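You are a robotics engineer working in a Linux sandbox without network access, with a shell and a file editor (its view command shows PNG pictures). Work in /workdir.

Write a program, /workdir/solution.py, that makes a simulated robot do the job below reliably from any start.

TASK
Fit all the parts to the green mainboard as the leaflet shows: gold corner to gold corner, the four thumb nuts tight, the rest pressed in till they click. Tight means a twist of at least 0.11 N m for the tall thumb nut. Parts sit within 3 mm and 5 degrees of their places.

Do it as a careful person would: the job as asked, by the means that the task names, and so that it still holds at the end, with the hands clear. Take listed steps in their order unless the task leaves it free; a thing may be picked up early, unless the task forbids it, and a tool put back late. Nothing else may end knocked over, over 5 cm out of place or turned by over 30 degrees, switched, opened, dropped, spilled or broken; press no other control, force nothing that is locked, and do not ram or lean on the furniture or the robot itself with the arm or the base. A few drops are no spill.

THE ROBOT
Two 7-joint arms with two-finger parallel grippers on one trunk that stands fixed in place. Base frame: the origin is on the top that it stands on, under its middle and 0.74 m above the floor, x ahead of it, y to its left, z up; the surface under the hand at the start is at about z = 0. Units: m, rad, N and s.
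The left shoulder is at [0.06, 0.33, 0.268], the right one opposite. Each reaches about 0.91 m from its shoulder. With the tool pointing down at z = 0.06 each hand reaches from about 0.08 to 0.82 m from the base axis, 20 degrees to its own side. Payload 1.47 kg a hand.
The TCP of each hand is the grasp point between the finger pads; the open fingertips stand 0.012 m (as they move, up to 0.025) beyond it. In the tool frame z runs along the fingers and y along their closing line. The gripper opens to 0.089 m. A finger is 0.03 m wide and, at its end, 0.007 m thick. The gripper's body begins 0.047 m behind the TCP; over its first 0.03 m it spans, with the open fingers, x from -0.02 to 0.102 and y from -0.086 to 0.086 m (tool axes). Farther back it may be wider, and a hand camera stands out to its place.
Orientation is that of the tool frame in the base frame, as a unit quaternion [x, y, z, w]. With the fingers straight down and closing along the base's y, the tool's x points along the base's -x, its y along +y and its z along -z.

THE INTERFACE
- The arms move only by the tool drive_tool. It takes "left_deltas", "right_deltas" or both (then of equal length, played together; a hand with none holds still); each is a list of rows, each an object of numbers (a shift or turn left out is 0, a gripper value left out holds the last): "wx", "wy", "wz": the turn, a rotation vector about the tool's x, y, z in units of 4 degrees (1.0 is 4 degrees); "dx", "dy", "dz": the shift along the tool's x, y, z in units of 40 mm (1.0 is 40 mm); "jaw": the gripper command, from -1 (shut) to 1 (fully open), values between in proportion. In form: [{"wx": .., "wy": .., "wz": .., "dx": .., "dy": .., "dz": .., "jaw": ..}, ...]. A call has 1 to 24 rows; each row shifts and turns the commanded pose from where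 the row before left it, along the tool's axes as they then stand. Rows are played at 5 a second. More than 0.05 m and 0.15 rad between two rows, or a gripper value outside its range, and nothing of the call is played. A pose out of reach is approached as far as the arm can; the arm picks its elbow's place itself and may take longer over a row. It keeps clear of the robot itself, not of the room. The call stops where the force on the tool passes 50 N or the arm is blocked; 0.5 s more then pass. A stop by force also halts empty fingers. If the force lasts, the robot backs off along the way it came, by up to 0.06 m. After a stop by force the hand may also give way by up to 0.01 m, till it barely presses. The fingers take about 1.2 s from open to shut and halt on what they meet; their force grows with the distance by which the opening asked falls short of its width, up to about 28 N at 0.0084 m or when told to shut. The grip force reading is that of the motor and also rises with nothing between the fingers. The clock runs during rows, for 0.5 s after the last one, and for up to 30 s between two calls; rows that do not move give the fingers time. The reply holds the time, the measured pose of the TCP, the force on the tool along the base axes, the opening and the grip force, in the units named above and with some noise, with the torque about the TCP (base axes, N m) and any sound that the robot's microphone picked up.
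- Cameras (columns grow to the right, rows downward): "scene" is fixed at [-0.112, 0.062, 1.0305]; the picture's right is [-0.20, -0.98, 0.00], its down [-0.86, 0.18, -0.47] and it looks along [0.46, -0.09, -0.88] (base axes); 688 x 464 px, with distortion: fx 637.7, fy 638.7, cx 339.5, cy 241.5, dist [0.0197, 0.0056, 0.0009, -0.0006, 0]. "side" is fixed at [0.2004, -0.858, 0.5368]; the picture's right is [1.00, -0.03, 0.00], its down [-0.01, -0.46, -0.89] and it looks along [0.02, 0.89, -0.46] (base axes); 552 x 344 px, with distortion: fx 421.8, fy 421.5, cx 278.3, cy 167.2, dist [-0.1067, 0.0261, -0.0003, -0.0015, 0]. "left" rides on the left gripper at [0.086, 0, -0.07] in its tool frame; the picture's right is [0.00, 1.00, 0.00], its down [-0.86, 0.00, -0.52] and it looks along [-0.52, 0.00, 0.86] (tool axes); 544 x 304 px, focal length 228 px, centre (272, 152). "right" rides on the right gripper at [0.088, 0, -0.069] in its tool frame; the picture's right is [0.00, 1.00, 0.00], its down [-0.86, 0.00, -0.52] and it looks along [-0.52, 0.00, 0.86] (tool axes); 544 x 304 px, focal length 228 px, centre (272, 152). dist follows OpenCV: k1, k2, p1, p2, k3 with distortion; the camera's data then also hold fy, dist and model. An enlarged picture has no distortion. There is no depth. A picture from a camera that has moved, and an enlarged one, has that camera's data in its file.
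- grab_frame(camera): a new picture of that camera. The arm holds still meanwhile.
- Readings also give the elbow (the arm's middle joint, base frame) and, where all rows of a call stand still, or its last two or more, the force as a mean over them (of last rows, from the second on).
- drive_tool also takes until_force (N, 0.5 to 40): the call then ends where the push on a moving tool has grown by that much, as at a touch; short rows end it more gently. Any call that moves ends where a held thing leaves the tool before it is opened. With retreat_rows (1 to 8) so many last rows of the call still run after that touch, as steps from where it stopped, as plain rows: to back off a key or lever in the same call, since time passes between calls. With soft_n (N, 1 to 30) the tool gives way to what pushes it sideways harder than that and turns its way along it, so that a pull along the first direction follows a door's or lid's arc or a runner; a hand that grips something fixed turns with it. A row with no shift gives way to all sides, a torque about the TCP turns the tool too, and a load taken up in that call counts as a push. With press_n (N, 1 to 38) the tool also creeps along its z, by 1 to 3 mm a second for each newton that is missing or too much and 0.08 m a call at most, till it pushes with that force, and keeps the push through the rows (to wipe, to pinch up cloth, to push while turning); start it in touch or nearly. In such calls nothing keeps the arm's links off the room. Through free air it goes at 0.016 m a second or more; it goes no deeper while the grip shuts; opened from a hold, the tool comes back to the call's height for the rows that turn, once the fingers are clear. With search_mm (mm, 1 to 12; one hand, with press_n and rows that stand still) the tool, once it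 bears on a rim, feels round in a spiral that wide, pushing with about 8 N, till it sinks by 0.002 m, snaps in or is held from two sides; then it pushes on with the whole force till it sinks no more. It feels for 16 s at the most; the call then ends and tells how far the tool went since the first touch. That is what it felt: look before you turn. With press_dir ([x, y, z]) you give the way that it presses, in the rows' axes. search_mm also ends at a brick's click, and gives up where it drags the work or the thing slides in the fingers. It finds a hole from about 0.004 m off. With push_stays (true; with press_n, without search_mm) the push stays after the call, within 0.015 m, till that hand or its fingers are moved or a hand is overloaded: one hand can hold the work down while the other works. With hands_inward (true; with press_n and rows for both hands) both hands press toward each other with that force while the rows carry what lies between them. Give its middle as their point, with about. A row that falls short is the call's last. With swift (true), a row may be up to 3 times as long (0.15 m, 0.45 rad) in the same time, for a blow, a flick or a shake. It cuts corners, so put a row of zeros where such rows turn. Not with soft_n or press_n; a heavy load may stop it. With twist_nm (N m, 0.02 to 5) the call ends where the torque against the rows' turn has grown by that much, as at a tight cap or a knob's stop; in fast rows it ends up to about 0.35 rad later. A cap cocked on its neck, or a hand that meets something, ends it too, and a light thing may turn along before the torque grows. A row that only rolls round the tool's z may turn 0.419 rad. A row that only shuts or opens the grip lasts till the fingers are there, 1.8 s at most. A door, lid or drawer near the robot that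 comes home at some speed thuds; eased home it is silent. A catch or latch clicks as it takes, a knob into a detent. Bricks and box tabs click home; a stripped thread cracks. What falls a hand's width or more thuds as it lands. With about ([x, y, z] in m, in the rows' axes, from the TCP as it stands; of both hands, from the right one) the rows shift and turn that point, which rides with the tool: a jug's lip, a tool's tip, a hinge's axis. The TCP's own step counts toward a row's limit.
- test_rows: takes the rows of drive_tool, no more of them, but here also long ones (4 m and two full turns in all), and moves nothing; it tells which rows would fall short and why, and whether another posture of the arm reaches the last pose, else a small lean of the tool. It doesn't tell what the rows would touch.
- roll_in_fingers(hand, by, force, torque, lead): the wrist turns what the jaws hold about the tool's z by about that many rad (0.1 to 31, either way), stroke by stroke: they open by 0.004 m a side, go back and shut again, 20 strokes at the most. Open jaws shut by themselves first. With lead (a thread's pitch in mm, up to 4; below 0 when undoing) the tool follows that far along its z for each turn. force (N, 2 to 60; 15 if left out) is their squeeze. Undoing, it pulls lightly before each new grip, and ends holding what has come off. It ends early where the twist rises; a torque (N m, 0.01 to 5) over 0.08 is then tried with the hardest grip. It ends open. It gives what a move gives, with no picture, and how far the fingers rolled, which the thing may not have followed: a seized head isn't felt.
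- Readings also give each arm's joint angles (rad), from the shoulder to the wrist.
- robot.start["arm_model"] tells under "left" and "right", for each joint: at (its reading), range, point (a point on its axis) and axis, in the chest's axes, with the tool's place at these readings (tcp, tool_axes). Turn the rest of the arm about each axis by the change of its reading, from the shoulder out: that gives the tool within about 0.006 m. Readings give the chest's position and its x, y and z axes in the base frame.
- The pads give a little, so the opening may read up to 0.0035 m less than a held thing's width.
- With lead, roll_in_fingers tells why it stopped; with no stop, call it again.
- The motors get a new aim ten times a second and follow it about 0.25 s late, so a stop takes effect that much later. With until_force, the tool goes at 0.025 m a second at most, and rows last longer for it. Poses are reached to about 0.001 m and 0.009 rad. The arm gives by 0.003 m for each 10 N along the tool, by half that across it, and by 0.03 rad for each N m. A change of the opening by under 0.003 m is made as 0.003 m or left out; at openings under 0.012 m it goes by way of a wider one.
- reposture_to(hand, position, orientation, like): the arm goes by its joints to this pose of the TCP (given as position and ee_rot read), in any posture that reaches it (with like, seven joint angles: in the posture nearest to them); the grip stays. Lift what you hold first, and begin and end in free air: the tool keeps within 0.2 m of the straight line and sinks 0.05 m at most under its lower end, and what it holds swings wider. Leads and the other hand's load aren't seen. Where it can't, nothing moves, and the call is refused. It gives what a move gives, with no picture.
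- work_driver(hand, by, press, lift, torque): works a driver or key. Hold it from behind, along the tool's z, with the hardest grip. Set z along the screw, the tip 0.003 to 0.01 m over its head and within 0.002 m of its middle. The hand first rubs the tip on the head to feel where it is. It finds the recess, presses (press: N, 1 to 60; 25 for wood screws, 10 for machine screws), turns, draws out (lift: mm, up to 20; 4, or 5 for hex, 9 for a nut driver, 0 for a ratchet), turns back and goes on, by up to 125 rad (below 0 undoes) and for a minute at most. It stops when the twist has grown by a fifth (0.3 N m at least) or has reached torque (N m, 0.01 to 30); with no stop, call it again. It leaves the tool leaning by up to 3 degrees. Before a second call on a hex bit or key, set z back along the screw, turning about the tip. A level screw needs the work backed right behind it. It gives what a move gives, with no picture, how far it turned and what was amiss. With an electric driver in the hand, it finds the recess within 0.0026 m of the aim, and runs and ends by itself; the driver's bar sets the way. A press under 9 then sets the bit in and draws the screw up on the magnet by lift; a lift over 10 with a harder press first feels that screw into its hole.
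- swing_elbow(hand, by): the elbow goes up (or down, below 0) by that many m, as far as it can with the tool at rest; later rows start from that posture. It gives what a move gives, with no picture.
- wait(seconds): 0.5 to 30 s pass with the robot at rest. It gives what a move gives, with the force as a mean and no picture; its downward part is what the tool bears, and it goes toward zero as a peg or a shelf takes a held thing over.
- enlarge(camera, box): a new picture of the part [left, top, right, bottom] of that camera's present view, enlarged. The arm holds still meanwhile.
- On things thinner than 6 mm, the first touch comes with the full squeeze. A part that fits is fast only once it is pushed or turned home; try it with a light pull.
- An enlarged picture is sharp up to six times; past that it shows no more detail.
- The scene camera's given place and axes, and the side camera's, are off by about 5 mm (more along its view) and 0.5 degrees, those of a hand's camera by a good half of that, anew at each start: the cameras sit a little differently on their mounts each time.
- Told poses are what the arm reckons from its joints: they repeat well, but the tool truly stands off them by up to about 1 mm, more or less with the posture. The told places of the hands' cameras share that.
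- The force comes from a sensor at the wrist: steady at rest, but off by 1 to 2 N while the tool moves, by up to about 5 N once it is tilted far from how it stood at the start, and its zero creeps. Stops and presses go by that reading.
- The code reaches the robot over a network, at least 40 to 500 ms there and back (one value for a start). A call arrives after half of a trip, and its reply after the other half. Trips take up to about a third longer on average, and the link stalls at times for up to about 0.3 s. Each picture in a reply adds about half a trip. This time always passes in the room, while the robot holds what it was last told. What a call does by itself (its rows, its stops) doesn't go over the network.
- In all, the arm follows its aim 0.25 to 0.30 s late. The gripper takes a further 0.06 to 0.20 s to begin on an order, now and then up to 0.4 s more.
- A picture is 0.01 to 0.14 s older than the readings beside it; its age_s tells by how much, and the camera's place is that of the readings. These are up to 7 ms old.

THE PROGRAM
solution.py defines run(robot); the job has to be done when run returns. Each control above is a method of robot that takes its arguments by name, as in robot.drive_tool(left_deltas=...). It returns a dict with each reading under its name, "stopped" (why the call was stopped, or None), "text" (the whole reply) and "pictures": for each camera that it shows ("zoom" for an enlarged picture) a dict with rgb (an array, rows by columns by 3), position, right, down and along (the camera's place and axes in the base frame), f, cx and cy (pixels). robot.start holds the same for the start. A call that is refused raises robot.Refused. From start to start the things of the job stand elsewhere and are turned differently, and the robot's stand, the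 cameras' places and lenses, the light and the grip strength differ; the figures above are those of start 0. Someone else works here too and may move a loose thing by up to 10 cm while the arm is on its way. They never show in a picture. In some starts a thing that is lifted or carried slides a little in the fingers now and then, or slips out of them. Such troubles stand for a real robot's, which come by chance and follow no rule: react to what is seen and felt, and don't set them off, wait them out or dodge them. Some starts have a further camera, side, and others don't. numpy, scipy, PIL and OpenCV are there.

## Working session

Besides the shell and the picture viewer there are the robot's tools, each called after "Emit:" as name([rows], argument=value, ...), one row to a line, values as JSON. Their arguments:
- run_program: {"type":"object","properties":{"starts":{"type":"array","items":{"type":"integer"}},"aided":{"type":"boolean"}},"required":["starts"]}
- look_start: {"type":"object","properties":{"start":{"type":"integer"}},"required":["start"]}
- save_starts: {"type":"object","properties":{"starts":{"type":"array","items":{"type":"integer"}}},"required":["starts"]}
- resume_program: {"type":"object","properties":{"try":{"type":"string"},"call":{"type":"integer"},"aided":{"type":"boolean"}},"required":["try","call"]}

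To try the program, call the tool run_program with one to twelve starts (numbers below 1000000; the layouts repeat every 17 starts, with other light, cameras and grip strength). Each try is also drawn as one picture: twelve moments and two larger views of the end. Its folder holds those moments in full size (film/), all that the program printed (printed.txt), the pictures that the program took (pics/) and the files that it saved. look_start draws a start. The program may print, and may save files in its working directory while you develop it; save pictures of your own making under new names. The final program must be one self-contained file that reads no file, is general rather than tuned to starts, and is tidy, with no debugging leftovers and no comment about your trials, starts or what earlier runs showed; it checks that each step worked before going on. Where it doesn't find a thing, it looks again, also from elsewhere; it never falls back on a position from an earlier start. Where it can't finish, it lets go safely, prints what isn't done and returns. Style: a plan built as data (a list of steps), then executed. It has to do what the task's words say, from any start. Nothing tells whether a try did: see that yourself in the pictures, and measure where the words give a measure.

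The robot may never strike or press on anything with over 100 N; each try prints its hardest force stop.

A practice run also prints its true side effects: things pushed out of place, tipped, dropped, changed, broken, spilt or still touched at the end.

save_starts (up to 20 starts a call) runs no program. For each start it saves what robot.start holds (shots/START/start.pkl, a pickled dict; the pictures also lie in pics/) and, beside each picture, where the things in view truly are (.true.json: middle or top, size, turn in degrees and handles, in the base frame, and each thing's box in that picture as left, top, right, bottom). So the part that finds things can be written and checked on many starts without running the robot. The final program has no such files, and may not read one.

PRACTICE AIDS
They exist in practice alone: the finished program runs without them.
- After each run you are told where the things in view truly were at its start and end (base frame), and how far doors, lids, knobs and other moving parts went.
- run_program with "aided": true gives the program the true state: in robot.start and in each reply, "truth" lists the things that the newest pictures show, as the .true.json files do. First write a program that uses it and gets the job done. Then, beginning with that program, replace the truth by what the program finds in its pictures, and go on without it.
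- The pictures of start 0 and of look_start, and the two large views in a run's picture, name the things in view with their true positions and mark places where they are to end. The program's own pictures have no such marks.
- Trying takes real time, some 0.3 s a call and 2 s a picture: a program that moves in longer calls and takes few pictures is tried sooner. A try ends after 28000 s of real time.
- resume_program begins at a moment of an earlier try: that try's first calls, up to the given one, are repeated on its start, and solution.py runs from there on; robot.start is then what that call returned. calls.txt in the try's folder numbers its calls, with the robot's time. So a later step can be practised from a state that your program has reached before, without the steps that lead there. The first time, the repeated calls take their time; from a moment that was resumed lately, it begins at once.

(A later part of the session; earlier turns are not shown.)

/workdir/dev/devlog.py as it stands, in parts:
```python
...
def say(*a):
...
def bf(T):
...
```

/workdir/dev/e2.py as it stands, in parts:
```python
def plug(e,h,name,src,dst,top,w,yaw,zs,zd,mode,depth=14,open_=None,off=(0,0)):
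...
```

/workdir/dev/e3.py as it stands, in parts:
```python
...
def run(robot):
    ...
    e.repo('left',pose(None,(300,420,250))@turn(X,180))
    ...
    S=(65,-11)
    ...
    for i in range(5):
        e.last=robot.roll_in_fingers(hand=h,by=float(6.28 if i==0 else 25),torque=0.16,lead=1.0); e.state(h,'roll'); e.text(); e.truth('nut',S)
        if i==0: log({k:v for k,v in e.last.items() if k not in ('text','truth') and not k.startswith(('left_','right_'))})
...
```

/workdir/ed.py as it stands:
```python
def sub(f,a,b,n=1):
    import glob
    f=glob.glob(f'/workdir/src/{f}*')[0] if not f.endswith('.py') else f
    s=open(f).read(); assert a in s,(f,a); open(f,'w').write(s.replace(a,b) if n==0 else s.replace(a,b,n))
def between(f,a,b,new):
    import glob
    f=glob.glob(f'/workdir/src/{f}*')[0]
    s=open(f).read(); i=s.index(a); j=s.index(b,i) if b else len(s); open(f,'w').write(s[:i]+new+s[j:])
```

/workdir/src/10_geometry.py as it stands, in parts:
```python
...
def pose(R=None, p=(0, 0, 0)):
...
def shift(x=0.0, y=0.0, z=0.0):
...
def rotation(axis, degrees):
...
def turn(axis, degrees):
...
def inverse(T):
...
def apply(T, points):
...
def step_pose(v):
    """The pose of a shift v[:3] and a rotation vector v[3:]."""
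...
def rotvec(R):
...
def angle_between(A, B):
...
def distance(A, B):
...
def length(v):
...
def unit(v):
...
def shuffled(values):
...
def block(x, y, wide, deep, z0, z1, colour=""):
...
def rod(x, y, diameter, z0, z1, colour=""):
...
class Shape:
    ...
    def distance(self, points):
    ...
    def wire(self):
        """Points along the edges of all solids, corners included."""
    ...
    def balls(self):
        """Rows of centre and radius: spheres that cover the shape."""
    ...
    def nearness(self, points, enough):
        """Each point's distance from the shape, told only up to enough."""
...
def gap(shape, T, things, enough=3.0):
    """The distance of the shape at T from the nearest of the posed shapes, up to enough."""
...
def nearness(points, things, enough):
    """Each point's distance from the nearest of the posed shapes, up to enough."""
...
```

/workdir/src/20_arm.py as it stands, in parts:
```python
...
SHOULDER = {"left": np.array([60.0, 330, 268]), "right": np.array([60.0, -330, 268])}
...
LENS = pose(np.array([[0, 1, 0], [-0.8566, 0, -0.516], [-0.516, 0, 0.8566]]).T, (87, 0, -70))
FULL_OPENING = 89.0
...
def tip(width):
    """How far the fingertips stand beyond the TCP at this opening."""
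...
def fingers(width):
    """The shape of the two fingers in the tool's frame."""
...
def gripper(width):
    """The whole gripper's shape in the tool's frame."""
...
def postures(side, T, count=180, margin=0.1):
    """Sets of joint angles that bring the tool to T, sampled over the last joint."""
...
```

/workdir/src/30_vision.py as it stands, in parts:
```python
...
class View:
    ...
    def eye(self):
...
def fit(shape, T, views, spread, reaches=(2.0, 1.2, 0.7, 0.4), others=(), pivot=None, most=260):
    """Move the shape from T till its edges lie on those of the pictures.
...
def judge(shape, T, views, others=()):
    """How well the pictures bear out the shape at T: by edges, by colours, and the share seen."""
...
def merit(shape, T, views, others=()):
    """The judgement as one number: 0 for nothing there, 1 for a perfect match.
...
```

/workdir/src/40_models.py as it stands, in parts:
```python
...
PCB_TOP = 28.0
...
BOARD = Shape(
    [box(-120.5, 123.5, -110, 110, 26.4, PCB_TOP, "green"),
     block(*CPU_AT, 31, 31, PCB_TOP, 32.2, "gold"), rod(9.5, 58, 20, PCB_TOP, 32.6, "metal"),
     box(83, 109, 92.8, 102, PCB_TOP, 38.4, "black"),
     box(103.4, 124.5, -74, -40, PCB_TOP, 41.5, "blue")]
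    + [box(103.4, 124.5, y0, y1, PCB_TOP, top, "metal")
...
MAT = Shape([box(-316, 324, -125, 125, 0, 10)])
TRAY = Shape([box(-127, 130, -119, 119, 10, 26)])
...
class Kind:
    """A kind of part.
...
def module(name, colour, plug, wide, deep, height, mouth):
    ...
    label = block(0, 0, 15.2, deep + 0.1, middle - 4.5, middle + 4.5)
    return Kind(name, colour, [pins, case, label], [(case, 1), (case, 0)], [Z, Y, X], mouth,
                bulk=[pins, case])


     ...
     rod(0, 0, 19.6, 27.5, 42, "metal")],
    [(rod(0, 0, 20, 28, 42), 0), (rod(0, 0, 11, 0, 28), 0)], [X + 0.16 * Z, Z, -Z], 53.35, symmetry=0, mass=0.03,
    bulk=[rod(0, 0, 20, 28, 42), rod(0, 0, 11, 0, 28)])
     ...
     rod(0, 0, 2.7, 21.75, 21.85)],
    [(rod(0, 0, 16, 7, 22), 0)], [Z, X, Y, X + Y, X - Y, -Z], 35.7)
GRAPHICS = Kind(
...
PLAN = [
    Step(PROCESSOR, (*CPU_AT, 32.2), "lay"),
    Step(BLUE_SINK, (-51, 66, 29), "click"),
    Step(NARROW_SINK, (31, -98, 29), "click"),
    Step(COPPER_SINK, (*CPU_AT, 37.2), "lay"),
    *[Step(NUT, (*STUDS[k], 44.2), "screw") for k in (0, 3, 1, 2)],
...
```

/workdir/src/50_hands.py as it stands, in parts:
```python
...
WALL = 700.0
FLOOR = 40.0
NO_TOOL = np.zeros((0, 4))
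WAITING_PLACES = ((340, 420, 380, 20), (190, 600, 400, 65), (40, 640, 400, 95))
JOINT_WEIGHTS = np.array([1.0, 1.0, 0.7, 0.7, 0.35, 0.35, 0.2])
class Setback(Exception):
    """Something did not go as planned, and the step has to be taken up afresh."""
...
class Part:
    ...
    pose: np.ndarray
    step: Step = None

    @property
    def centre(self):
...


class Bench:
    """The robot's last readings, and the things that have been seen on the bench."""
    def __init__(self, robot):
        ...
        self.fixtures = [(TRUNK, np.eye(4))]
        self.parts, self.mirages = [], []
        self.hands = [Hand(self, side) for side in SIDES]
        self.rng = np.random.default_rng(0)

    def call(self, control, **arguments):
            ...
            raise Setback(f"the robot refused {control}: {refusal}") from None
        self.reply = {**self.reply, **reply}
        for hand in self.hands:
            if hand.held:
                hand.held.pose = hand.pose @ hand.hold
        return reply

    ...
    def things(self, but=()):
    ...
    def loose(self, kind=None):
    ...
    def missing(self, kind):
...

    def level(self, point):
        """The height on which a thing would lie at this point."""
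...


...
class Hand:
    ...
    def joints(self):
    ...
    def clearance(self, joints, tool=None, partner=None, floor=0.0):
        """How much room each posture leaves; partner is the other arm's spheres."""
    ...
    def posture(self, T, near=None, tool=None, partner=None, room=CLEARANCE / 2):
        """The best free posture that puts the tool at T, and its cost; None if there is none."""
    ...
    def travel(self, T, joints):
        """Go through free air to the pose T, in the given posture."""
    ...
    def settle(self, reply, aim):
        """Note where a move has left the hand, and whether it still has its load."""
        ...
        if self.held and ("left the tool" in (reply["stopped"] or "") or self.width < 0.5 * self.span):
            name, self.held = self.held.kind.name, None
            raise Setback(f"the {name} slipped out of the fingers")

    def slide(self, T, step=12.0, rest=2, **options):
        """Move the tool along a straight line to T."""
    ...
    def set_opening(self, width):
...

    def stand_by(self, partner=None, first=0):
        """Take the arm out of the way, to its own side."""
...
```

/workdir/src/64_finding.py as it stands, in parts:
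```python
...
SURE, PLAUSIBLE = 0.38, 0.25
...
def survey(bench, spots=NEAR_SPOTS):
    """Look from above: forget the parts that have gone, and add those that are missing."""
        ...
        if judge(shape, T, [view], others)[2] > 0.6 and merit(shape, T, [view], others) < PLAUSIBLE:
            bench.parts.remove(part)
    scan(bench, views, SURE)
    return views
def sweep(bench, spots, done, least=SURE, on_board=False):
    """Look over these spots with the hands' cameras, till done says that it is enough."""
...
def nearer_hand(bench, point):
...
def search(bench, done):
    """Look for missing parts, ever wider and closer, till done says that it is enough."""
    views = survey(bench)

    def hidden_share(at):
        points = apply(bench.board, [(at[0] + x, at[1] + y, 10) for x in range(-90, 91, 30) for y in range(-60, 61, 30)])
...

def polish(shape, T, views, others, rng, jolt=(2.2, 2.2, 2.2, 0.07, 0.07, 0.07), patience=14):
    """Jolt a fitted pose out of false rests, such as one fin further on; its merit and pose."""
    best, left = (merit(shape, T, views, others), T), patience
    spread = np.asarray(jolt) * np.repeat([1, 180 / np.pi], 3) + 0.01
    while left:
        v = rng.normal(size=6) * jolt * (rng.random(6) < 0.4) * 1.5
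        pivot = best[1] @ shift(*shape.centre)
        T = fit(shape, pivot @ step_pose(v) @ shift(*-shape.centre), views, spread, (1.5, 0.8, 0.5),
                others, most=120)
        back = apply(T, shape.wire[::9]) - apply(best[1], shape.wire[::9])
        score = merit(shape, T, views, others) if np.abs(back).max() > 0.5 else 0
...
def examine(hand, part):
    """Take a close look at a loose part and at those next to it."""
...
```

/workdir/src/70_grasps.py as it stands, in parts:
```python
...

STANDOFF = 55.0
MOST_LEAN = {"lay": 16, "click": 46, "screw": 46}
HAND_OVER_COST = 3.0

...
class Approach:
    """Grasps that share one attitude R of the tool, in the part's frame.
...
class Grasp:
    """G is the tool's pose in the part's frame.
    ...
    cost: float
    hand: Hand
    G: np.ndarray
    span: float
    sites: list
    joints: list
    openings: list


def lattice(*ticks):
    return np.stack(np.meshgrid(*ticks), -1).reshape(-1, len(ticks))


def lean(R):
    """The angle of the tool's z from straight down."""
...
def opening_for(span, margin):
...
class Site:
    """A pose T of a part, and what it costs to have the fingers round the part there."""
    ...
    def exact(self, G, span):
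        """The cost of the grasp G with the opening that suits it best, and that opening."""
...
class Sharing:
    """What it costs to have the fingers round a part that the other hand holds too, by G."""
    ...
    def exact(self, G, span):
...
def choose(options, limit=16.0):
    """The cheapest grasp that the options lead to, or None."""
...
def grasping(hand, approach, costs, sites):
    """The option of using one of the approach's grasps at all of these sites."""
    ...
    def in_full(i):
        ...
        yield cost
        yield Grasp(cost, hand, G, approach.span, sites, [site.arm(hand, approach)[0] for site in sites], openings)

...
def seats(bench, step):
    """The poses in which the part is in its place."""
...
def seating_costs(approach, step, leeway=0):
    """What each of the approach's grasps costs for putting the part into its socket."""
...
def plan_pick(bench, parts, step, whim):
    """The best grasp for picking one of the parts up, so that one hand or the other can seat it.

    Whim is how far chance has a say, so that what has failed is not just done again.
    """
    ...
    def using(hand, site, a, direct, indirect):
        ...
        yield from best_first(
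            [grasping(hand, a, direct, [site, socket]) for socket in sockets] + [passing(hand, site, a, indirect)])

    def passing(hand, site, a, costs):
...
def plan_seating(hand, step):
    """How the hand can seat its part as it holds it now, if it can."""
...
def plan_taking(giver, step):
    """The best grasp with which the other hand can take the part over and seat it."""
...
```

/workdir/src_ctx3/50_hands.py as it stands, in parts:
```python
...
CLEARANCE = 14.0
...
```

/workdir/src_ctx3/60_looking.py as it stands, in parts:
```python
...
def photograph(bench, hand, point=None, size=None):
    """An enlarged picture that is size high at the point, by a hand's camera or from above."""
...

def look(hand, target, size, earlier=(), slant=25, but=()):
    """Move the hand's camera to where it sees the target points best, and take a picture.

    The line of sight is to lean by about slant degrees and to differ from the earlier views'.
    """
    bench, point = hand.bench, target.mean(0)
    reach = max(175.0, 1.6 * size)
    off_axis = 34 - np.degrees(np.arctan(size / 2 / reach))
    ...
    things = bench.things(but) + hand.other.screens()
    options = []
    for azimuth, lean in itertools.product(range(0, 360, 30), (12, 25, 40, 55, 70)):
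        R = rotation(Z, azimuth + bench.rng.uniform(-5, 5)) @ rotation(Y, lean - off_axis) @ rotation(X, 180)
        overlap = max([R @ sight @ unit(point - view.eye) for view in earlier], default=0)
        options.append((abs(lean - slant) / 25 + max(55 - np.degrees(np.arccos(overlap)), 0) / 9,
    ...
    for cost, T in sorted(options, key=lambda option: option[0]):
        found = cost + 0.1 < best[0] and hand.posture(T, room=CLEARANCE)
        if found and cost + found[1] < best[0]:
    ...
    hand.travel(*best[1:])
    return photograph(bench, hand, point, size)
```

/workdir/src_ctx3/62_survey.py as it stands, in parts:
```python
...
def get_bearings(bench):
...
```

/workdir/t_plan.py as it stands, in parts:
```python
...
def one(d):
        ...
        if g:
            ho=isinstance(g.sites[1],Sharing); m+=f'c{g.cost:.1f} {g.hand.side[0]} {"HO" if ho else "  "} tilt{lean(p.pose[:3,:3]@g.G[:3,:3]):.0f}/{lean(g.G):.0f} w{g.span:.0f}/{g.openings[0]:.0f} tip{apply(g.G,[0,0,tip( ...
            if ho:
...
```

View /workdir/v/a.png

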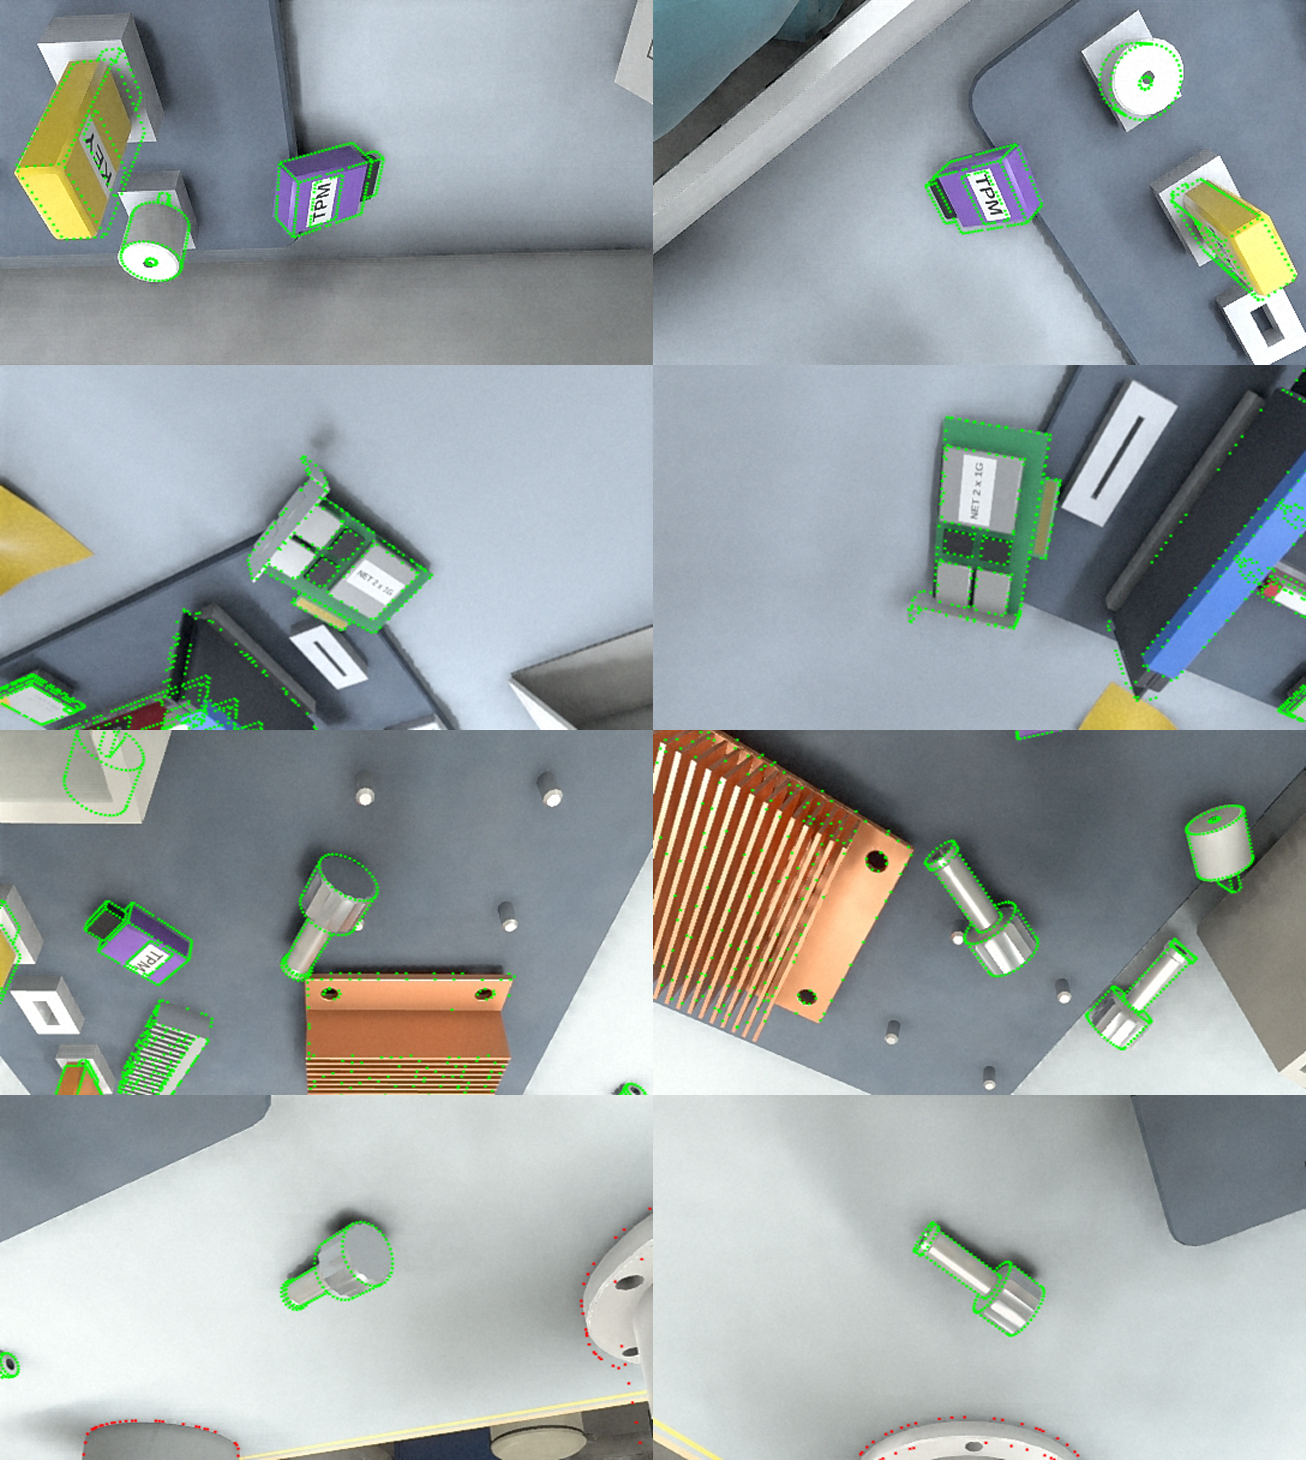

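```bash
cd /workdir && python - <<'E'
from ed import *
sub('40','''    return Kind(name, colour, [pins, case, label], [(case, 1), (case, 0)], [Z, Y, X], mouth,
                bulk=[pins, case])''','''    grips = [(case, 1), (case, 0), (block(0, 0, *plug[:2], 0, height), 2)]
    return Kind(name, colour, [pins, case, label], grips, [Z, Y, X], mouth, bulk=[pins, case])''')
sub('40','[(rod(0, 0, 20, 28, 42), 0), (rod(0, 0, 11, 0, 28), 0)], [X + 0.16 * Z, Z, -Z], 53.35, symmetry=0, mass=0.03,','[(rod(0, 0, 20, 28, 42), 0), (rod(0, 0, 11, 0, 28), 0), (block(0, 0, 8, 8, 0, 42), 2)],\n    [X + 0.16 * Z, Z, -Z], 53.35, symmetry=0, mass=0.03,')
sub('40','[(rod(0, 0, 16, 7, 22), 0)], [Z','[(rod(0, 0, 16, 7, 22), 0), (block(0, 0, 10, 1.9, 0, 22), 2)], [Z')
sub('70','HAND_OVER_COST = 3.0','HAND_OVER_COST, MOVING_COST = 3.0, 7.0')
sub('70','''            [grasping(hand, a, direct, [site, socket]) for socket in sockets] + [passing(hand, site, a, indirect)])''','''            [grasping(hand, a, direct, [site, socket]) for socket in sockets]
            + [passing(hand, site, a, indirect), grasping(hand, a, indirect - HAND_OVER_COST + MOVING_COST, [site])])''')
sub('70','''    Whim is how far''','''    Failing that, it is one with which to move the part to a better place. Whim is how far''')
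sub('t_plan.py','ho=isinstance(g.sites[1],Sharing); m+=','ho=isinstance(g.sites[-1],Sharing); m+="MOVE "*(len(g.sites)==1)+')
# hands
sub('50','''    step: Step = None
''','''    step: Step = None
    fast: bool = False
''')
sub('50','''        self.parts, self.mirages = [], []
''','''        self.parts, self.mirages, self.traces = [], [], []
        self.clicks = 0
''')
sub('50','''        self.reply = {**self.reply, **reply}
''','''        self.reply = {**self.reply, **reply}
        self.clicks += any(line.startswith("heard") and ("snap" in line or "click" in line)
                           for line in reply["text"].splitlines())
''')
sub('50','''    def level(self''','''    def lose(self, part):
        """Forget the part, but for the place at which to look for it first."""
        self.parts.remove(part)
        self.traces.append(apply(inverse(self.board), part.centre)[:2])

    def level(self''')
sub('50','''            name, self.held = self.held.kind.name, None
            raise Setback(f"the {name} slipped out of the fingers")
''','''            part, self.held = self.held, None
            self.bench.lose(part)
            raise Setback(f"the {part.kind.name} slipped out of the fingers")
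''')
sub('50','''    def stand_by(''','''    def enter(self, T, joints, way):
        """Travel to the nearest free pose along the way from T."""
        gate = self.gate(T, joints, way)
        if gate is None:
            raise Setback(f"no room for the {self.side} hand to come near")
        self.travel(*gate)

    def advance(self, T, **options):
        """Slide to T, ready to stop at a touch; tell whether the tool got there."""
        if distance(self.aim, T) > 0.1 or angle_between(self.aim, T) > 0.1:
            self.slide(T, **{"step": 4.0, "until_force": 7.0, **options})
        return distance(self.pose, T) < 3

    def withdraw(self, least, way=None):
        """Back off along the way or the fingers, at least so far, into free air."""
        way = -self.pose[:3, 2] if way is None else way
        T = shift(*least * way) @ self.aim
        self.slide((self.gate(T, self.joints, way) or (T,))[0], step=8.0, rest=0)

    def let_go(self, opening):
        self.held = None
        self.set_opening(opening)
        self.withdraw(STANDOFF)

    def stand_by(''')
sub('50','FLOOR = 40.0\n','FLOOR = 40.0\nSTANDOFF = 55.0\n')
sub('70','STANDOFF = 55.0\n','')
# looking
sub('60','def look(hand, target, size, earlier=(), slant=25, but=()):','def find_view(hand, target, size, earlier=(), slant=25, but=(), reach=175.0, partner=None):')
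sub('60','sees the target points best, and take a picture.','sees the target points best.')
sub('60','reach = max(175.0, 1.6 * size)','reach = max(reach, 1.6 * size)')
sub('60','''hand.posture(T, room=CLEARANCE)''','''hand.posture(T, tool=tool, partner=partner, room=CLEARANCE)''')
sub('60','''    options = []
''','''    tool = np.vstack([gripper(FULL_OPENING).balls, fingers(0).balls])
    options = []
''')
sub('60','''    return photograph(bench, hand, point, size)
''','''

def look(hand, target, size, earlier=(), slant=25, but=()):
    find_view(hand, target, size, earlier, slant, but)
    return photograph(hand.bench, hand, target.mean(0), size)
''')
sub('64','''def polish(shape, T, views, others, rng, jolt=(2.2, 2.2, 2.2, 0.07, 0.07, 0.07), patience=14):
    """Jolt a fitted pose out of false rests, such as one fin further on; its merit and pose."""
    best, left = (merit(shape, T, views, others), T), patience
    spread = np.asarray(jolt) * np.repeat([1, 180 / np.pi], 3) + 0.01
    while left:
        v = rng.normal(size=6) * jolt * (rng.random(6) < 0.4) * 1.5
        pivot = best[1] @ shift(*shape.centre)
        T = fit(shape, pivot @ step_pose(v) @ shift(*-shape.centre), views, spread, (1.5, 0.8, 0.5),
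                others, most=120)
''','''def polish(shape, T, views, others, rng, spread=(2.2, 2.2, 2.2, 4, 4, 4), patience=14, pivot=None):
    """Jolt a fitted pose out of false rests, such as one fin further on; its merit and pose."""
    best, left = (merit(shape, T, views, others), T), patience
    pivot = T @ shift(*shape.centre) if pivot is None else pivot
    reaches = (2.5, 1.5, 0.8, 0.5)[max(spread[:3]) < 4:]
    while left:
        v = 1.5 * rng.normal(size=6) * spread * np.repeat([1, np.pi / 180], 3) * (rng.random(6) < 0.45)
        T = fit(shape, pivot @ step_pose(v) @ inverse(pivot) @ best[1], views, spread, reaches, others, pivot, 120)
''')
sub('64','''    views = survey(bench)

''','''    traces, bench.traces = bench.traces, []
    sweep(bench, traces, done, on_board=True)
    if done():
        return
    views = survey(bench)

''')
sub('64','''        bench.parts.remove(part)
        bench.mirages.append''','''        bench.lose(part)
        bench.mirages.append''')
E
cat > src/80_handling.py <<'E'
# ---------------------------------------------------------------------------
# Picking parts up, handing them over and putting them down
# ---------------------------------------------------------------------------

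def frame_size(kind):
    return max(85.0, 1.5 * kind.shape.radius + 30)


def clarity(part, T, views, others):
    """How well the pictures bear out what they show of the part, which the fingers may half hide."""
    edges, colours, seen = judge(part.kind.shape, T, views, others)
    return edges * np.sqrt(colours) * min(1.0, seen / 0.25)


def confirm(hand, part):
    """Take a last look at the part before reaching for it."""
    shape, others = part.kind.shape, hand.bench.things([part])
    view = photograph(hand.bench, hand, part.centre, frame_size(part.kind))
    T = fit(shape, part.pose, [view], (0.8, 0.8, 0.3, 1, 1, 1), (1.5, 1.0, 0.6, 0.4), others)
    change = apply(T, shape.centre) - part.centre
    say('CONFIRM', f'{clarity(part, T, [view], others):.2f}', np.array(judge(shape, T, [view], others)), change)  # DEV
    if judge(shape, T, [view], others)[2] > 0.25:
        if clarity(part, T, [view], others) < PLAUSIBLE or length(change) > 3:
            raise Setback(f"the {part.kind.name} is no longer as it was seen")
        part.pose = shift(*change[:2]) @ part.pose


def close_on(hand, part, G, span, opening):
    """Slide the open fingers round the part and take it."""
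    T = part.pose @ G
    if hand.advance(T):
        hand.set_opening(0)
        if abs(hand.width - span + 0.5) < 3:
            x, _, z = (inverse(hand.pose) @ T)[:3, 3]
            hand.held, hand.hold, hand.span = part, shift(x, 0, z) @ inverse(G), span
            return
    hand.let_go(opening)
    raise Setback(f"the fingers did not get round the {part.kind.name}")


def pick_up(grasp):
    hand, site = grasp.hand, grasp.sites[0]
    part, hover = site.parts[0], site.T @ grasp.G @ shift(z=-STANDOFF)
    hand.set_opening(grasp.openings[0])
    hand.other.stand_by(hand.balls(grasp.joints[0]))
    hand.enter(hover, grasp.joints[0], -hover[:3, 2])
    hand.advance(hover)
    confirm(hand, part)
    close_on(hand, part, grasp.G, grasp.span, grasp.openings[0])
    hand.slide(shift(z=14) @ hand.aim, step=3.0, rest=0)
    open_above = all(gap(shape, shift(z=z) @ T, site.fixed) > 0.5 for z in (15, 35, 55)
                     for shape, T in ((gripper(grasp.span), hand.pose), (part.kind.body, part.pose)))
    hand.withdraw(30, Z if open_above else None)


def inspect(hand, views, thorough):
    """Tell from the pictures how the hand holds its part."""
    part, others = hand.held, hand.bench.things([hand.held])
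    shape, pivot = part.kind.shape, hand.pose @ shift(z=tip(hand.span) - 6)
    play = (2.2, 0.8, 2.2, 2, 6, 3)
    T = fit(shape, part.pose, views, play, (2.0, 1.3, 0.8, 0.5), others, pivot)
    first = clarity(part, T, views, others)  # DEV
    if thorough or clarity(part, T, views, others) < SURE:
        T = polish(shape, T, views, others, hand.bench.rng, play, pivot=pivot)[1]
    if clarity(part, T, views, others) < SURE:
        T = polish(shape, T, views, others, hand.bench.rng, (6, 0.8, 6, 2, 18, 8), 40, pivot)[1]
    T = fit(shape, T, views, play, (0.6, 0.4, 0.35), others, pivot, 400)
    say('INSPECT', f'{first:.2f} {clarity(part, T, views, others):.2f}', [np.array(judge(shape, T, [v], others)) for v in views], 'moved', apply(inverse(pivot) @ T @ inverse(part.pose), pivot[:3, 3]), np.degrees(pivot[:3, :3].T @ rotvec(T[:3, :3] @ part.pose[:3, :3].T)), bf(T), NN[0])  # DEV
    if clarity(part, T, views, others) < PLAUSIBLE:
        raise Setback(f"the {part.kind.name} cannot be made out in the fingers")
    part.pose, hand.hold = T, inverse(hand.pose) @ T


def both_views(bench, part):
    return [photograph(bench, hand, part.centre, frame_size(part.kind)) for hand in bench.hands]


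def meeting(giver, grasp):
    """Where to hold the part for the other hand's grasp: its pose, and both arms' postures."""
    bench, taker, own = giver.bench, giver.other, inverse(giver.hold)
    across = unit(own[:3, 2] - grasp.G[:3, 2]) * (1 if giver.side == "left" else -1)
    level = Rotation.align_vectors([-Y], [across])[0].as_matrix()
    options = []
    for x, y, z, yaw, roll in itertools.product((260, 360), (-220, -110, 0, 110, 220), (150, 230), (-30, 0, 30), range(0, 360, 30)):
        M = pose(rotation(Z, yaw) @ rotation(Y, roll) @ level, (x, y, z)) @ shift(*-giver.held.kind.body.centre)
        over_board = TRAY.distance(apply(inverse(bench.board), (x, y, 20))) < 30
        options.append((sum((lean((M @ G)[:3, :3]) / 70) ** 2 for G in (own, grasp.G)) + abs(yaw) / 150
                        + abs(y) / 500 + z / 300 + 0.8 * over_board + 0.3 * bench.rng.random(), M))
    best = (np.inf,)
    for cost, M in sorted(options, key=lambda option: option[0])[:240]:
        first = cost + 0.4 < best[0] and giver.posture(M @ own, partner=taker.shoulder, room=CLEARANCE)
        second = first and taker.posture(M @ grasp.G, tool=gripper(grasp.openings[0]).balls,
                                         partner=giver.balls(first[0], NO_TOOL), room=CLEARANCE)
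        if second and cost + (first[1] + second[1]) / 2 < best[0]:
            best = (cost + (first[1] + second[1]) / 2, M, first[0], second[0])
    if len(best) == 1:
        raise Setback("the hands cannot meet")
    return best[1:]


def hand_over(giver, step, grasp):
    """Pass the part to the other hand."""
    bench, taker, part = giver.bench, giver.other, giver.held
    M, own, other = meeting(giver, grasp)
    taker.stand_by(giver.balls(own))
    taker.set_opening(grasp.openings[0])
    giver.travel(M @ inverse(giver.hold), own)
    hover = part.pose @ grasp.G @ shift(z=-STANDOFF)
    taker.enter(hover, other, -hover[:3, 2])
    inspect(giver, both_views(bench, part), True)
    grasp = choose([grasping(taker, grasp.approach, seating_costs(grasp.approach, step),
                             [Sharing(inverse(giver.hold), giver.span), grasp.sites[1]])])
    if grasp is None:
        raise Setback(f"the {part.kind.name} has shifted in the fingers")
    taker.advance(part.pose @ grasp.G @ shift(z=-35))
    inspect(giver, both_views(bench, part), False)
    close_on(taker, part, grasp.G, grasp.span, grasp.openings[0])
    giver.let_go(opening_for(giver.span, 5))
    giver.stand_by()


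def put_down(hand):
    """Lay the part down on a free and level patch of the bench."""
    bench, part = hand.bench, hand.held
    upright = hand.pose if lean(hand.pose) < 55 else turn(X, 180)
    disc = lattice(*[np.linspace(-1, 1, 9)] * 2) * (part.kind.body.radius + 40)
    options = []
    for spot in apply(bench.board, lattice(np.arange(-280, 281, 35), np.arange(-230, 111, 34), [0])):
        level, points = bench.level(spot), spot + np.c_[disc, 0 * disc[:, 0]]
        if spot[0] > 150 and level < 20:
            blocked = nearness(points + (level + 6) * Z, bench.things([part]), 5.0) < 5
            edge = MAT.distance(apply(inverse(bench.board), points + 5 * Z)) * (level > 0) > 0
            weight = 1 / (length(disc) + 15) ** 2
            options.append((10 * weight @ (blocked | edge) / weight.sum() + length(spot - part.centre) / 800,
                            spot + level * Z))
    for (_, spot), yaw in itertools.product(sorted(options, key=lambda option: option[0])[:12], (0, 45, -45, 90, -90, 180)):
        T = pose(rotation(Z, yaw) @ upright[:3, :3])
        points = np.vstack([apply(T @ hand.hold, part.kind.body.wire), apply(T, fingers(hand.span).wire)])
        T[:3, 3] = spot - np.r_[apply(T @ hand.hold, part.kind.body.centre)[:2], points[:, 2].min() - 1]
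        found = hand.posture(shift(z=30) @ T, partner=hand.other.shoulder)
        if found and found[1] < 2.5:
            hand.other.stand_by(hand.balls(found[0]))
            hand.travel(shift(z=30) @ T, found[0])
            hand.advance(shift(z=-8) @ T, step=2.0, until_force=3.0)
            return hand.let_go(opening_for(hand.span, 8))
    raise Setback(f"no place to put the {part.kind.name} down")


def fetch(bench, step, whim):
    """Find a part for the step and pick it up."""
    if bench.traces or not bench.loose(step.kind):
        search(bench, lambda: bench.missing(step.kind) == 0)
    parts = bench.loose(step.kind)
    if not parts:
        raise Setback(f"the {step.kind.name} is not to be found")
    grasp = len(parts) > 1 and plan_pick(bench, parts, step, whim)
    part = grasp.sites[0].parts[0] if grasp else parts[bench.rng.integers(len(parts))]
    hand = grasp.hand if grasp else nearer_hand(bench, part.centre)
    hand.other.stand_by()
    examine(hand, part)
    if in_socket(bench, part, step):
        part.step = step
        return
    grasp = plan_pick(bench, [part], step, whim)
    if grasp is None:
        raise Setback(f"the fingers cannot get at the {part.kind.name}")
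    say('PICK', grasp.hand.side, f'c{grasp.cost:.1f}', [type(s).__name__ for s in grasp.sites], f'tilt {lean(part.pose @ grasp.G):.0f}/{lean(grasp.G):.0f}', grasp.span, grasp.openings, apply(grasp.G, [0, 0, tip(grasp.span)]))  # DEV
    pick_up(grasp)
E
cat > src/85_fitting.py <<'E'
# ---------------------------------------------------------------------------
# Putting parts into their sockets, and fastening them
# ---------------------------------------------------------------------------

TIGHT = 0.18
THREAD_PITCH = 0.8


def socket_depth(step):
    return step.kind.mouth - step.seat[2]


def misfit(bench, part, step):
    """How far the part is from its place: sideways, upward, and in degrees."""
    seat = min(seats(bench, step), key=lambda T: angle_between(T, part.pose))
    offset = part.pose[:3, 3] - seat[:3, 3]
    angle = angle_between(seat, part.pose) if step.kind.symmetry else lean(-part.pose)
    return length(offset[:2]), offset[2], angle


def in_socket(bench, part, step):
    aside, high, angle = misfit(bench, part, step)
    return aside < 3 and -3 < high < max(socket_depth(step) - 1.5, 1.8) and angle < 12


def board_views(bench, part):
    """Both hands' pictures of the part, squared up with the board round it."""
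    views, pivot = both_views(bench, part), shift(*part.pose[:2, 3], PCB_TOP)
    for view in views:
        T = fit(BOARD, bench.board, [view], (0.8, 0.8, 0.6, 0.15, 0.15, 0.15), (1.5, 1.0, 0.6, 0.4),
                [(p.kind.body, p.pose) for p in bench.parts], pivot, 2000)
        say('ANCHOR', apply(bench.board @ inverse(T), pivot[:3, 3]) - pivot[:3, 3], f'{angle_between(T, bench.board):.2f}')  # DEV
        view.T = bench.board @ inverse(T) @ view.T
    return views


def watch(hand, part, seat, joints):
    """Have the other hand's camera watch the part from the side as it goes down to the seat."""
    body = part.kind.body
    points = shuffled(body.wire[body.wire[:, 2] < body.low[2] + 16])[:20]
    target = np.vstack([apply(part.pose, points), apply(shift(z=8) @ seat, points)])
    here, there = hand.balls(hand.joints), hand.balls(joints)
    find_view(hand.other, target, frame_size(part.kind), [hand.pose @ LENS], 55, [part], 240.0,
              (np.vstack([here[0], there[0]]), np.r_[here[1], there[1]]))


def push(hand, forces):
    """Push down ever harder till there is a click; tell whether there was one.

    A loaded arm gives way outward from its base, so the push leans toward the base.
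    """
    clicks = hand.bench.clicks
    way = 0.35 * unit((SHOULDER[hand.side] - hand.pose[:3, 3]) * [1, 1, 0]) - Z
    for force in forces:
        if hand.bench.clicks == clicks:
            hand.slide(shift(*way * (0.7 * force + 5)) @ hand.aim, step=0.8, until_force=force)
    return hand.bench.clicks > clicks


def insert(grasp, step):
    """Bring the held part into its socket, push it home if it is to click, and let go."""
    hand, site, depth = grasp.hand, grasp.sites[0], socket_depth(step)
    bench, part, seat = hand.bench, hand.held, site.T

    def over(height, aside=(0, 0)):
        return shift(*aside, height) @ seat @ inverse(hand.hold)

    hand.other.stand_by(hand.balls(grasp.joints[0]))
    hand.enter(over(depth + 15), grasp.joints[0], Z)
    watch(hand, part, seat, grasp.joints[0])
    inspect(hand, both_views(bench, part), True)
    cost, opening = site.exact(inverse(hand.hold), hand.span)
    say('SEAT', cost, opening)  # DEV
    if angle_between(over(0), hand.pose) > 15:
        raise Setback(f"the {part.kind.name} has turned in the fingers")
    hand.advance(shift(z=(part.pose[2, 3] - seat[2, 3])) @ over(0))
    clicks = bench.clicks
    for attempt in range(6):
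        hand.advance(over(depth + 4))
        inspect(hand, board_views(bench, part), attempt > 0)
        aside = bench.rng.normal(0, 0.25 * attempt, 2)
        hand.advance(over(depth + 2, aside), step=1.0)
        hand.advance(over(-6, aside), step=0.8, until_force=6.0)
        say('DOWN', np.array(misfit(bench, part, step)), bf(part.pose), depth)  # DEV
        if misfit(bench, part, step)[1] < max(depth - 2.2, 1.4):
            break
    else:
        hand.withdraw(20, Z)
        raise Setback(f"the {part.kind.name} does not go in")
    if step.fastening == "click":
        part.fast = bench.clicks > clicks or push(hand, (15, 22))
    part.step = step
    hand.let_go(opening or opening_for(hand.span, 2.5))


def deliver(bench, step):
    """Take the part that a hand holds to its socket, by way of the other hand if need be."""
    for _ in range(2):
        hand = next(h for h in bench.hands if h.held)
        grasp = plan_seating(hand, step)
        if grasp:
            return insert(grasp, step)
        grasp = plan_taking(hand, step)
        if grasp is None:
            break
        say('TAKE', f'c{grasp.cost:.1f} tilt {lean(grasp.G):.0f}', grasp.span, apply(grasp.G, [0, 0, tip(grasp.span)]))  # DEV
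        hand_over(hand, step, grasp)
    put_down(next(h for h in bench.hands if h.held))
    raise Setback(f"the {step.kind.name} has been put down, to be taken anew")


def come_over(bench, part, span, depth):
    """Bring a hand over the seated part, upright; the hand, and its pose with the tips so deep."""
    body, seat = part.kind.body, seats(bench, part.step)[0]
    top = max(s[5] for s in body.solids if s[0] < 0 < s[1] and s[2] < 0 < s[3])
    seat = min(seats(bench, part.step), key=lambda T: angle_between(T, part.pose)) if part.kind.symmetry else seat
    site = Site(bench, [part], shift(z=misfit(bench, part, part.step)[1]) @ seat, (5.0,), {})
    long_way = np.eye(3)[(body.high - body.low)[:2].argmax()]
    options = []
    for yaw, hand in itertools.product(range(0, 360, 30), bench.hands):
        R = rotation(Z, yaw) @ rotation(X, 180)
        a = Approach(R, span, np.array([[0, 0, top - depth + tip(span)]]), np.zeros(1), np.zeros(1))
        options.append(grasping(hand, a, a.costs + (span == 0) * (1 - abs(R[:, 1] @ long_way)), [site]))
    grasp = choose(options)
    if grasp is None:
        raise Setback(f"no hand can get at the seated {part.kind.name}")
    hand, T = grasp.hand, site.T @ grasp.G
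    hand.set_opening(span and grasp.openings[0])
    hand.other.stand_by(hand.balls(grasp.joints[0]))
    hand.enter(shift(z=depth + 15) @ T, grasp.joints[0], Z)
    return hand, T


def press_home(bench, part):
    """Press on the part with the shut fingers till it clicks."""
    hand, T = come_over(bench, part, 0.0, 0.0)
    clicks = bench.clicks
    hand.advance(shift(z=4) @ T)
    hand.advance(shift(z=-8) @ T, step=0.8, until_force=5.0)
    clicked = bench.clicks > clicks or push(hand, (20, 34))
    say('PRESSED', clicked, (inverse(T) @ hand.pose)[:3, 3])  # DEV
    hand.withdraw(STANDOFF, Z)
    return hand, clicked


def screw_down(bench, part):
    """Turn the nut till it is tight."""
    hand, T = come_over(bench, part, 20.0, 11.0)
    tight = False
    for _ in range(4 * hand.advance(T)):
        reply = bench.call("roll_in_fingers", hand=hand.side, by=25.0, torque=TIGHT, lead=THREAD_PITCH)
        hand.settle(reply, hand.pose)
        tight = "torque asked" in (reply["stopped"] or "")
        if reply["stopped"]:
            break
    hand.withdraw(STANDOFF, Z)
    return hand, tight


def check(bench, part):
    """See that the part is still in its socket; tell whether it is right down in its place."""
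    shape, others, views = part.kind.shape, bench.things([part]), board_views(bench, part)
    seat = min(seats(bench, part.step), key=lambda T: angle_between(T, part.pose))
    fits = [fit(shape, T, views, (1, 1, 1.5, 2, 2, 2), (1.5, 1.0, 0.6, 0.4), others) for T in (seat, part.pose)]
    part.pose = max(fits, key=lambda T: clarity(part, T, views, others))
    if clarity(part, part.pose, views, others) < SURE:
        part.pose = polish(shape, part.pose, views, others, bench.rng)[1]
    aside, high, angle = misfit(bench, part, part.step)
    say('CHECK', part.kind.name, f'{clarity(part, part.pose, views, others):.2f}', bf(part.pose), np.array([aside, high, angle]), part.fast, NN[0])  # DEV
    if clarity(part, part.pose, views, others) < PLAUSIBLE or not in_socket(bench, part, part.step):
        part.step, part.fast = None, False
        raise Setback(f"the {part.kind.name} does not sit in its place")
    return aside < 2 and high < 1.5 and angle < 4


def fasten(bench, part):
    """Make sure that the part is in its place, and fast."""
    for _ in range(3):
        home = check(bench, part)
        if home and (part.fast or part.step.fastening == "lay"):
            part.fast = True
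            return
        hand, part.fast = (screw_down if part.step.fastening == "screw" else press_home)(bench, part)
        watch(hand, part, part.pose, hand.joints)
    raise Setback(f"the {part.kind.name} does not go home")
E
cat > src/90_run.py <<'E'
# ---------------------------------------------------------------------------
# Carrying the plan out
# ---------------------------------------------------------------------------

ATTEMPTS = 9


def get_clear(bench):
    """After a setback, take the hands back into free air."""
    for hand in bench.hands:
        with suppress(Setback):
            if hand.clearance(hand.joints[None])[0] < 0:
                hand.withdraw(20, Z if hand.held and not hand.other.held else None)


def fit_part(bench, step, attempt):
    """Take the step up from wherever it stands, and bring it to its end."""
    holder = next((hand for hand in bench.hands if hand.held), None)
    if holder and attempt % 3 == 2:
        put_down(holder)
    if not any(hand.held for hand in bench.hands) and not any(p.step is step for p in bench.parts):
        fetch(bench, step, 0.5 * attempt)
    if any(hand.held for hand in bench.hands):
        deliver(bench, step)
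    fasten(bench, next(p for p in bench.parts if p.step is step))


def persevere(bench, action):
    """Do the action, again after each setback; tell whether it was done."""
    for attempt in range(ATTEMPTS):
        try:
            action(attempt)
            return True
        except Setback as setback:
            print(f"setback: {setback}")
            say('SETBACK', setback, NN[0])  # DEV
            get_clear(bench)
    return False


def run(robot):
    bench = Bench(robot)
    BB[0] = bench  # DEV
    remaining = list(PLAN)
    if persevere(bench, lambda attempt: get_bearings(bench)):
        persevere(bench, lambda attempt: search(bench, lambda: len(bench.parts) == len(PLAN)))
        while remaining and persevere(bench, lambda attempt: fit_part(bench, remaining[0], attempt)):
            remaining.pop(0)
    for hand in bench.hands:
        persevere(bench, lambda attempt: hand.held and put_down(hand))
    for hand in bench.hands:
        persevere(bench, lambda attempt: hand.stand_by())
    print("not done: " + ", ".join(step.kind.name for step in remaining) if remaining else "all parts are fitted")
E
python - <<'E'
from ed import *
sub('70','''    hand: Hand
    G: np.ndarray
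    span: float
    sites: list
    joints: list
    openings: list
''','''    hand: Hand
    approach: Approach
    G: np.ndarray
    sites: list
    joints: list
    openings: list

    @property
    def span(self):
        return self.approach.span
''')
sub('70','yield Grasp(cost, hand, G, approach.span, sites,','yield Grasp(cost, hand, approach, G, sites,')
sub('60',"R @ sight @ unit(point - view.eye) for view in earlier]","R @ sight @ unit(point - T[:3, 3]) for T in earlier]")
sub('60',"    find_view(hand, target, size, earlier, slant, but)","    find_view(hand, target, size, [view.T for view in earlier], slant, but)")
E
time python t_plan.py 'runs/014*' thumb secu netw beep | cut -c1-110
```

```text
 3 thumb  5.2s c4.6 l HO tilt7/75 w11/23 tip[-1.  0.  3.] -> c0.7 0 w20 tip[ 0.  0. 28.] 1.4s
 3 thumb  7.1s c5.2 r    tilt40/45 w20/32 tip[ 8.  2. 27.]
 3 thumb  13.5s c6.0 l HO tilt37/135 w11/23 tip[ 6. -2. 20.] -> c0.8 0 w20 tip[-4.  1. 31.] 1.4s
 3 thumb  43.3s MOVE c7.9 l    tilt14/105 w20/32 tip[-1.  1. 41.]
 3 securi 1.8s c5.0 l HO tilt1/90 w19/31 tip[ 0. -2. -0.] -> c0.6 0 w10 tip[ 0.  0. 21.] 0.1s
 3 beeper 7.3s NONE [232.2  83.7  15.1] r[ 59.9 -62.3 -75.2][ 354. -161.   17.]
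 3 networ 1.3s c1.0 l    tilt0/0 w10/22 tip[ 8.  0. 36.]
 6 thumb  6.0s c4.5 l HO tilt7/90 w11/23 tip[-4.  4.  8.] -> c0.7 0 w20 tip[ 0.  0. 28.] 1.8s
 6 thumb  37.1s c5.8 l    tilt47/45 w20/27 tip[ 5. -3. 29.]
 6 thumb  68.2s c7.8 l HO tilt21/90 w42/54 tip[10.  9. 21.] -> c1.1 15 w20 tip[-8.  2. 28.] 4.5s
 6 thumb  29.8s c8.3 l HO tilt30/90 w42/54 tip[10.  9. 21.] -> c1.2 15 w20 tip[-8.  2. 28.] 4.4s
 6 securi 3.2s c5.3 r HO tilt22/90 w19/31 tip[ 0. -1. -0.] -> c0.6 0 w10 tip[ 0.  0. 21.] 0.1s
 6 beeper 57.4s MOVE c7.7 l    tilt14/75 w16/28 tip[-3.  0. 13.]
 6 networ 2.3s c1.0 l    tilt0/0 w10/22 tip[ 8.  0. 36.]
 8 thumb  3.1s c4.1 l    tilt62/30 w20/32 tip[ 8. -0. 24.]
 8 thumb  3.3s c4.3 l    tilt35/45 w20/32 tip[ 4.  1. 25.]
 8 thumb  9.4s c6.0 l HO tilt21/60 w11/23 tip[ 3. -2.  3.] -> c0.9 15 w20 tip[ 2. -1. 29.] 0.4s
 8 thumb  14.6s c7.7 l HO tilt55/135 w11/23 tip[ 7.  2. 20.] -> c0.7 0 w20 tip[-2. -1. 31.] 1.4s
 8 securi 1.2s NONE [303.1 147.1   1.1] r[55.6 -9.8 -6.7][ 455. -290.   10.]
 8 beeper 0.6s c0.8 r    tilt0/0 w16/28 tip[-0. -0. 10.]
 8 networ 0.9s c8.0 l HO tilt18/90 w44/56 tip[-39.   2.  29.] -> c1.1 15 w10 tip[ 5.  0. 32.] 0.1s
10 thumb  0.5s c0.8 l    tilt1/0 w20/32 tip[ 0.  0. 28.]
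10 thumb  1.5s c4.0 l    tilt58/30 w20/32 tip[ 8.  2. 28.]
10 thumb  0.9s c4.3 r    tilt37/45 w20/32 tip[ 4. -0. 25.]
10 thumb  5.2s c6.5 r HO tilt39/120 w11/23 tip[ 3. -2. 17.] -> c0.8 0 w20 tip[ 0.  0. 34.] 6.2s
10 securi 6.8s c7.2 l HO tilt31/150 w19/31 tip[ 0. 12. 19.] -> c0.9 0 w19 tip[ 0. -6. 21.] 0.2s
10 beeper 0.5s c0.7 r    tilt1/0 w16/28 tip[ 0.  0. 10.]
10 networ 2.9s MOVE c7.8 l    tilt1/90 w51/63 tip[ 7.  3. 26.]
11 thumb  0.3s c3.5 r    tilt52/30 w20/32 tip[ 6. -0. 28.]
11 thumb  2.2s c4.6 l HO tilt2/90 w11/23 tip[-6.  3.  3.] -> c0.6 0 w20 tip[ 0.  0. 28.] 1.3s
11 thumb  1.8s c5.2 l    tilt41/45 w20/32 tip[ 6. -6. 27.]
11 thumb  2.5s MOVE c10.3 l    tilt24/75 w20/32 tip[ 0.  0. 28.]
11 securi 2.8s c6.0 l HO tilt2/90 w19/26 tip[0. 0. 2.] -> c0.8 0 w10 tip[ 0.  0. 21.] 0.1s
11 beeper 8.1s c5.6 l    tilt63/30 w16/28 tip[ 9. -2. 10.]
11 networ 4.9s c6.9 l HO tilt43/90 w44/51 tip[-23.   3.  29.] -> c0.9 0 w10 tip[ 8.  0. 36.] 0.0s
12 thumb  0.7s c3.3 r    tilt51/30 w20/32 tip[ 5. -3. 28.]
12 thumb  1.6s c4.3 l    tilt43/45 w20/32 tip[ 5.  3. 22.]
12 thumb  1.3s c4.4 r    tilt38/45 w20/32 tip[ 6.  2. 27.]
12 thumb  25.1s MOVE c8.3 l    tilt21/120 w20/32 tip[ 2. -1. 49.]
12 securi 4.3s c6.2 l HO tilt2/90 w19/31 tip[ 0. -2.  7.] -> c1.4 15 w10 tip[-9.  0. 26.] 0.4s
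12 beeper 29.1s c6.1 l HO tilt9/90 w16/28 tip[-3.  0. -2.] -> c1.5 15 w16 tip[ 0. 11. 18.] 1.6s
12 networ 1.7s MOVE c8.7 l    tilt1/90 w51/63 tip[-20.  -3.  26.]
13 thumb  6.0s c4.5 l HO tilt2/90 w11/23 tip[-5.  5.  8.] -> c0.7 0 w20 tip[-0.  0. 28.] 2.0s
13 thumb  3.3s c4.4 l    tilt41/45 w20/32 tip[ 6. -2. 27.]
13 thumb  3.2s c4.6 l HO tilt10/90 w11/23 tip[-4.  1.  8.] -> c0.7 0 w20 tip[ 0.  0. 28.] 1.5s
13 thumb  2.0s c4.7 l HO tilt12/75 w11/23 tip[-1.  0.  3.] -> c0.7 0 w20 tip[ 0.  0. 28.] 1.3s
13 securi 11.3s MOVE c8.6 r    tilt2/90 w19/26 tip[ 0. -2. 29.]
13 beeper 38.2s c5.8 l HO tilt22/105 w16/28 tip[-6.  0. -2.] -> c0.8 0 w16 tip[ 0.  0. 14.] 1.2s
13 networ 0.1s c0.9 l    tilt0/0 w10/22 tip[ 8.  0. 36.]
16 thumb  0.9s c3.5 r    tilt51/30 w20/32 tip[ 7. -4. 22.]
16 thumb  4.0s c4.1 l    tilt37/45 w20/32 tip[ 5. -3. 24.]
16 thumb  3.8s c4.2 l    tilt43/45 w20/32 tip[ 5.  3. 22.]
16 thumb  15.8s c6.4 l HO tilt24/60 w11/23 tip[4. 1. 0.] -> c0.9 15 w20 tip[ 2. -0. 29.] 0.6s
16 securi 4.9s NONE [319.4 106.5  15.3] r[ 66.5 -73.7 -74. ][ 429. -294.   15.]
16 beeper 50.4s MOVE c7.7 r    tilt6/90 w16/28 tip[-5.  1. 18.]
16 networ 0.0s c0.9 l    tilt0/0 w10/22 tip[ 8.  0. 36.]
real	5m13.109s
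user	9m52.523s
sys	0m1.141s
```

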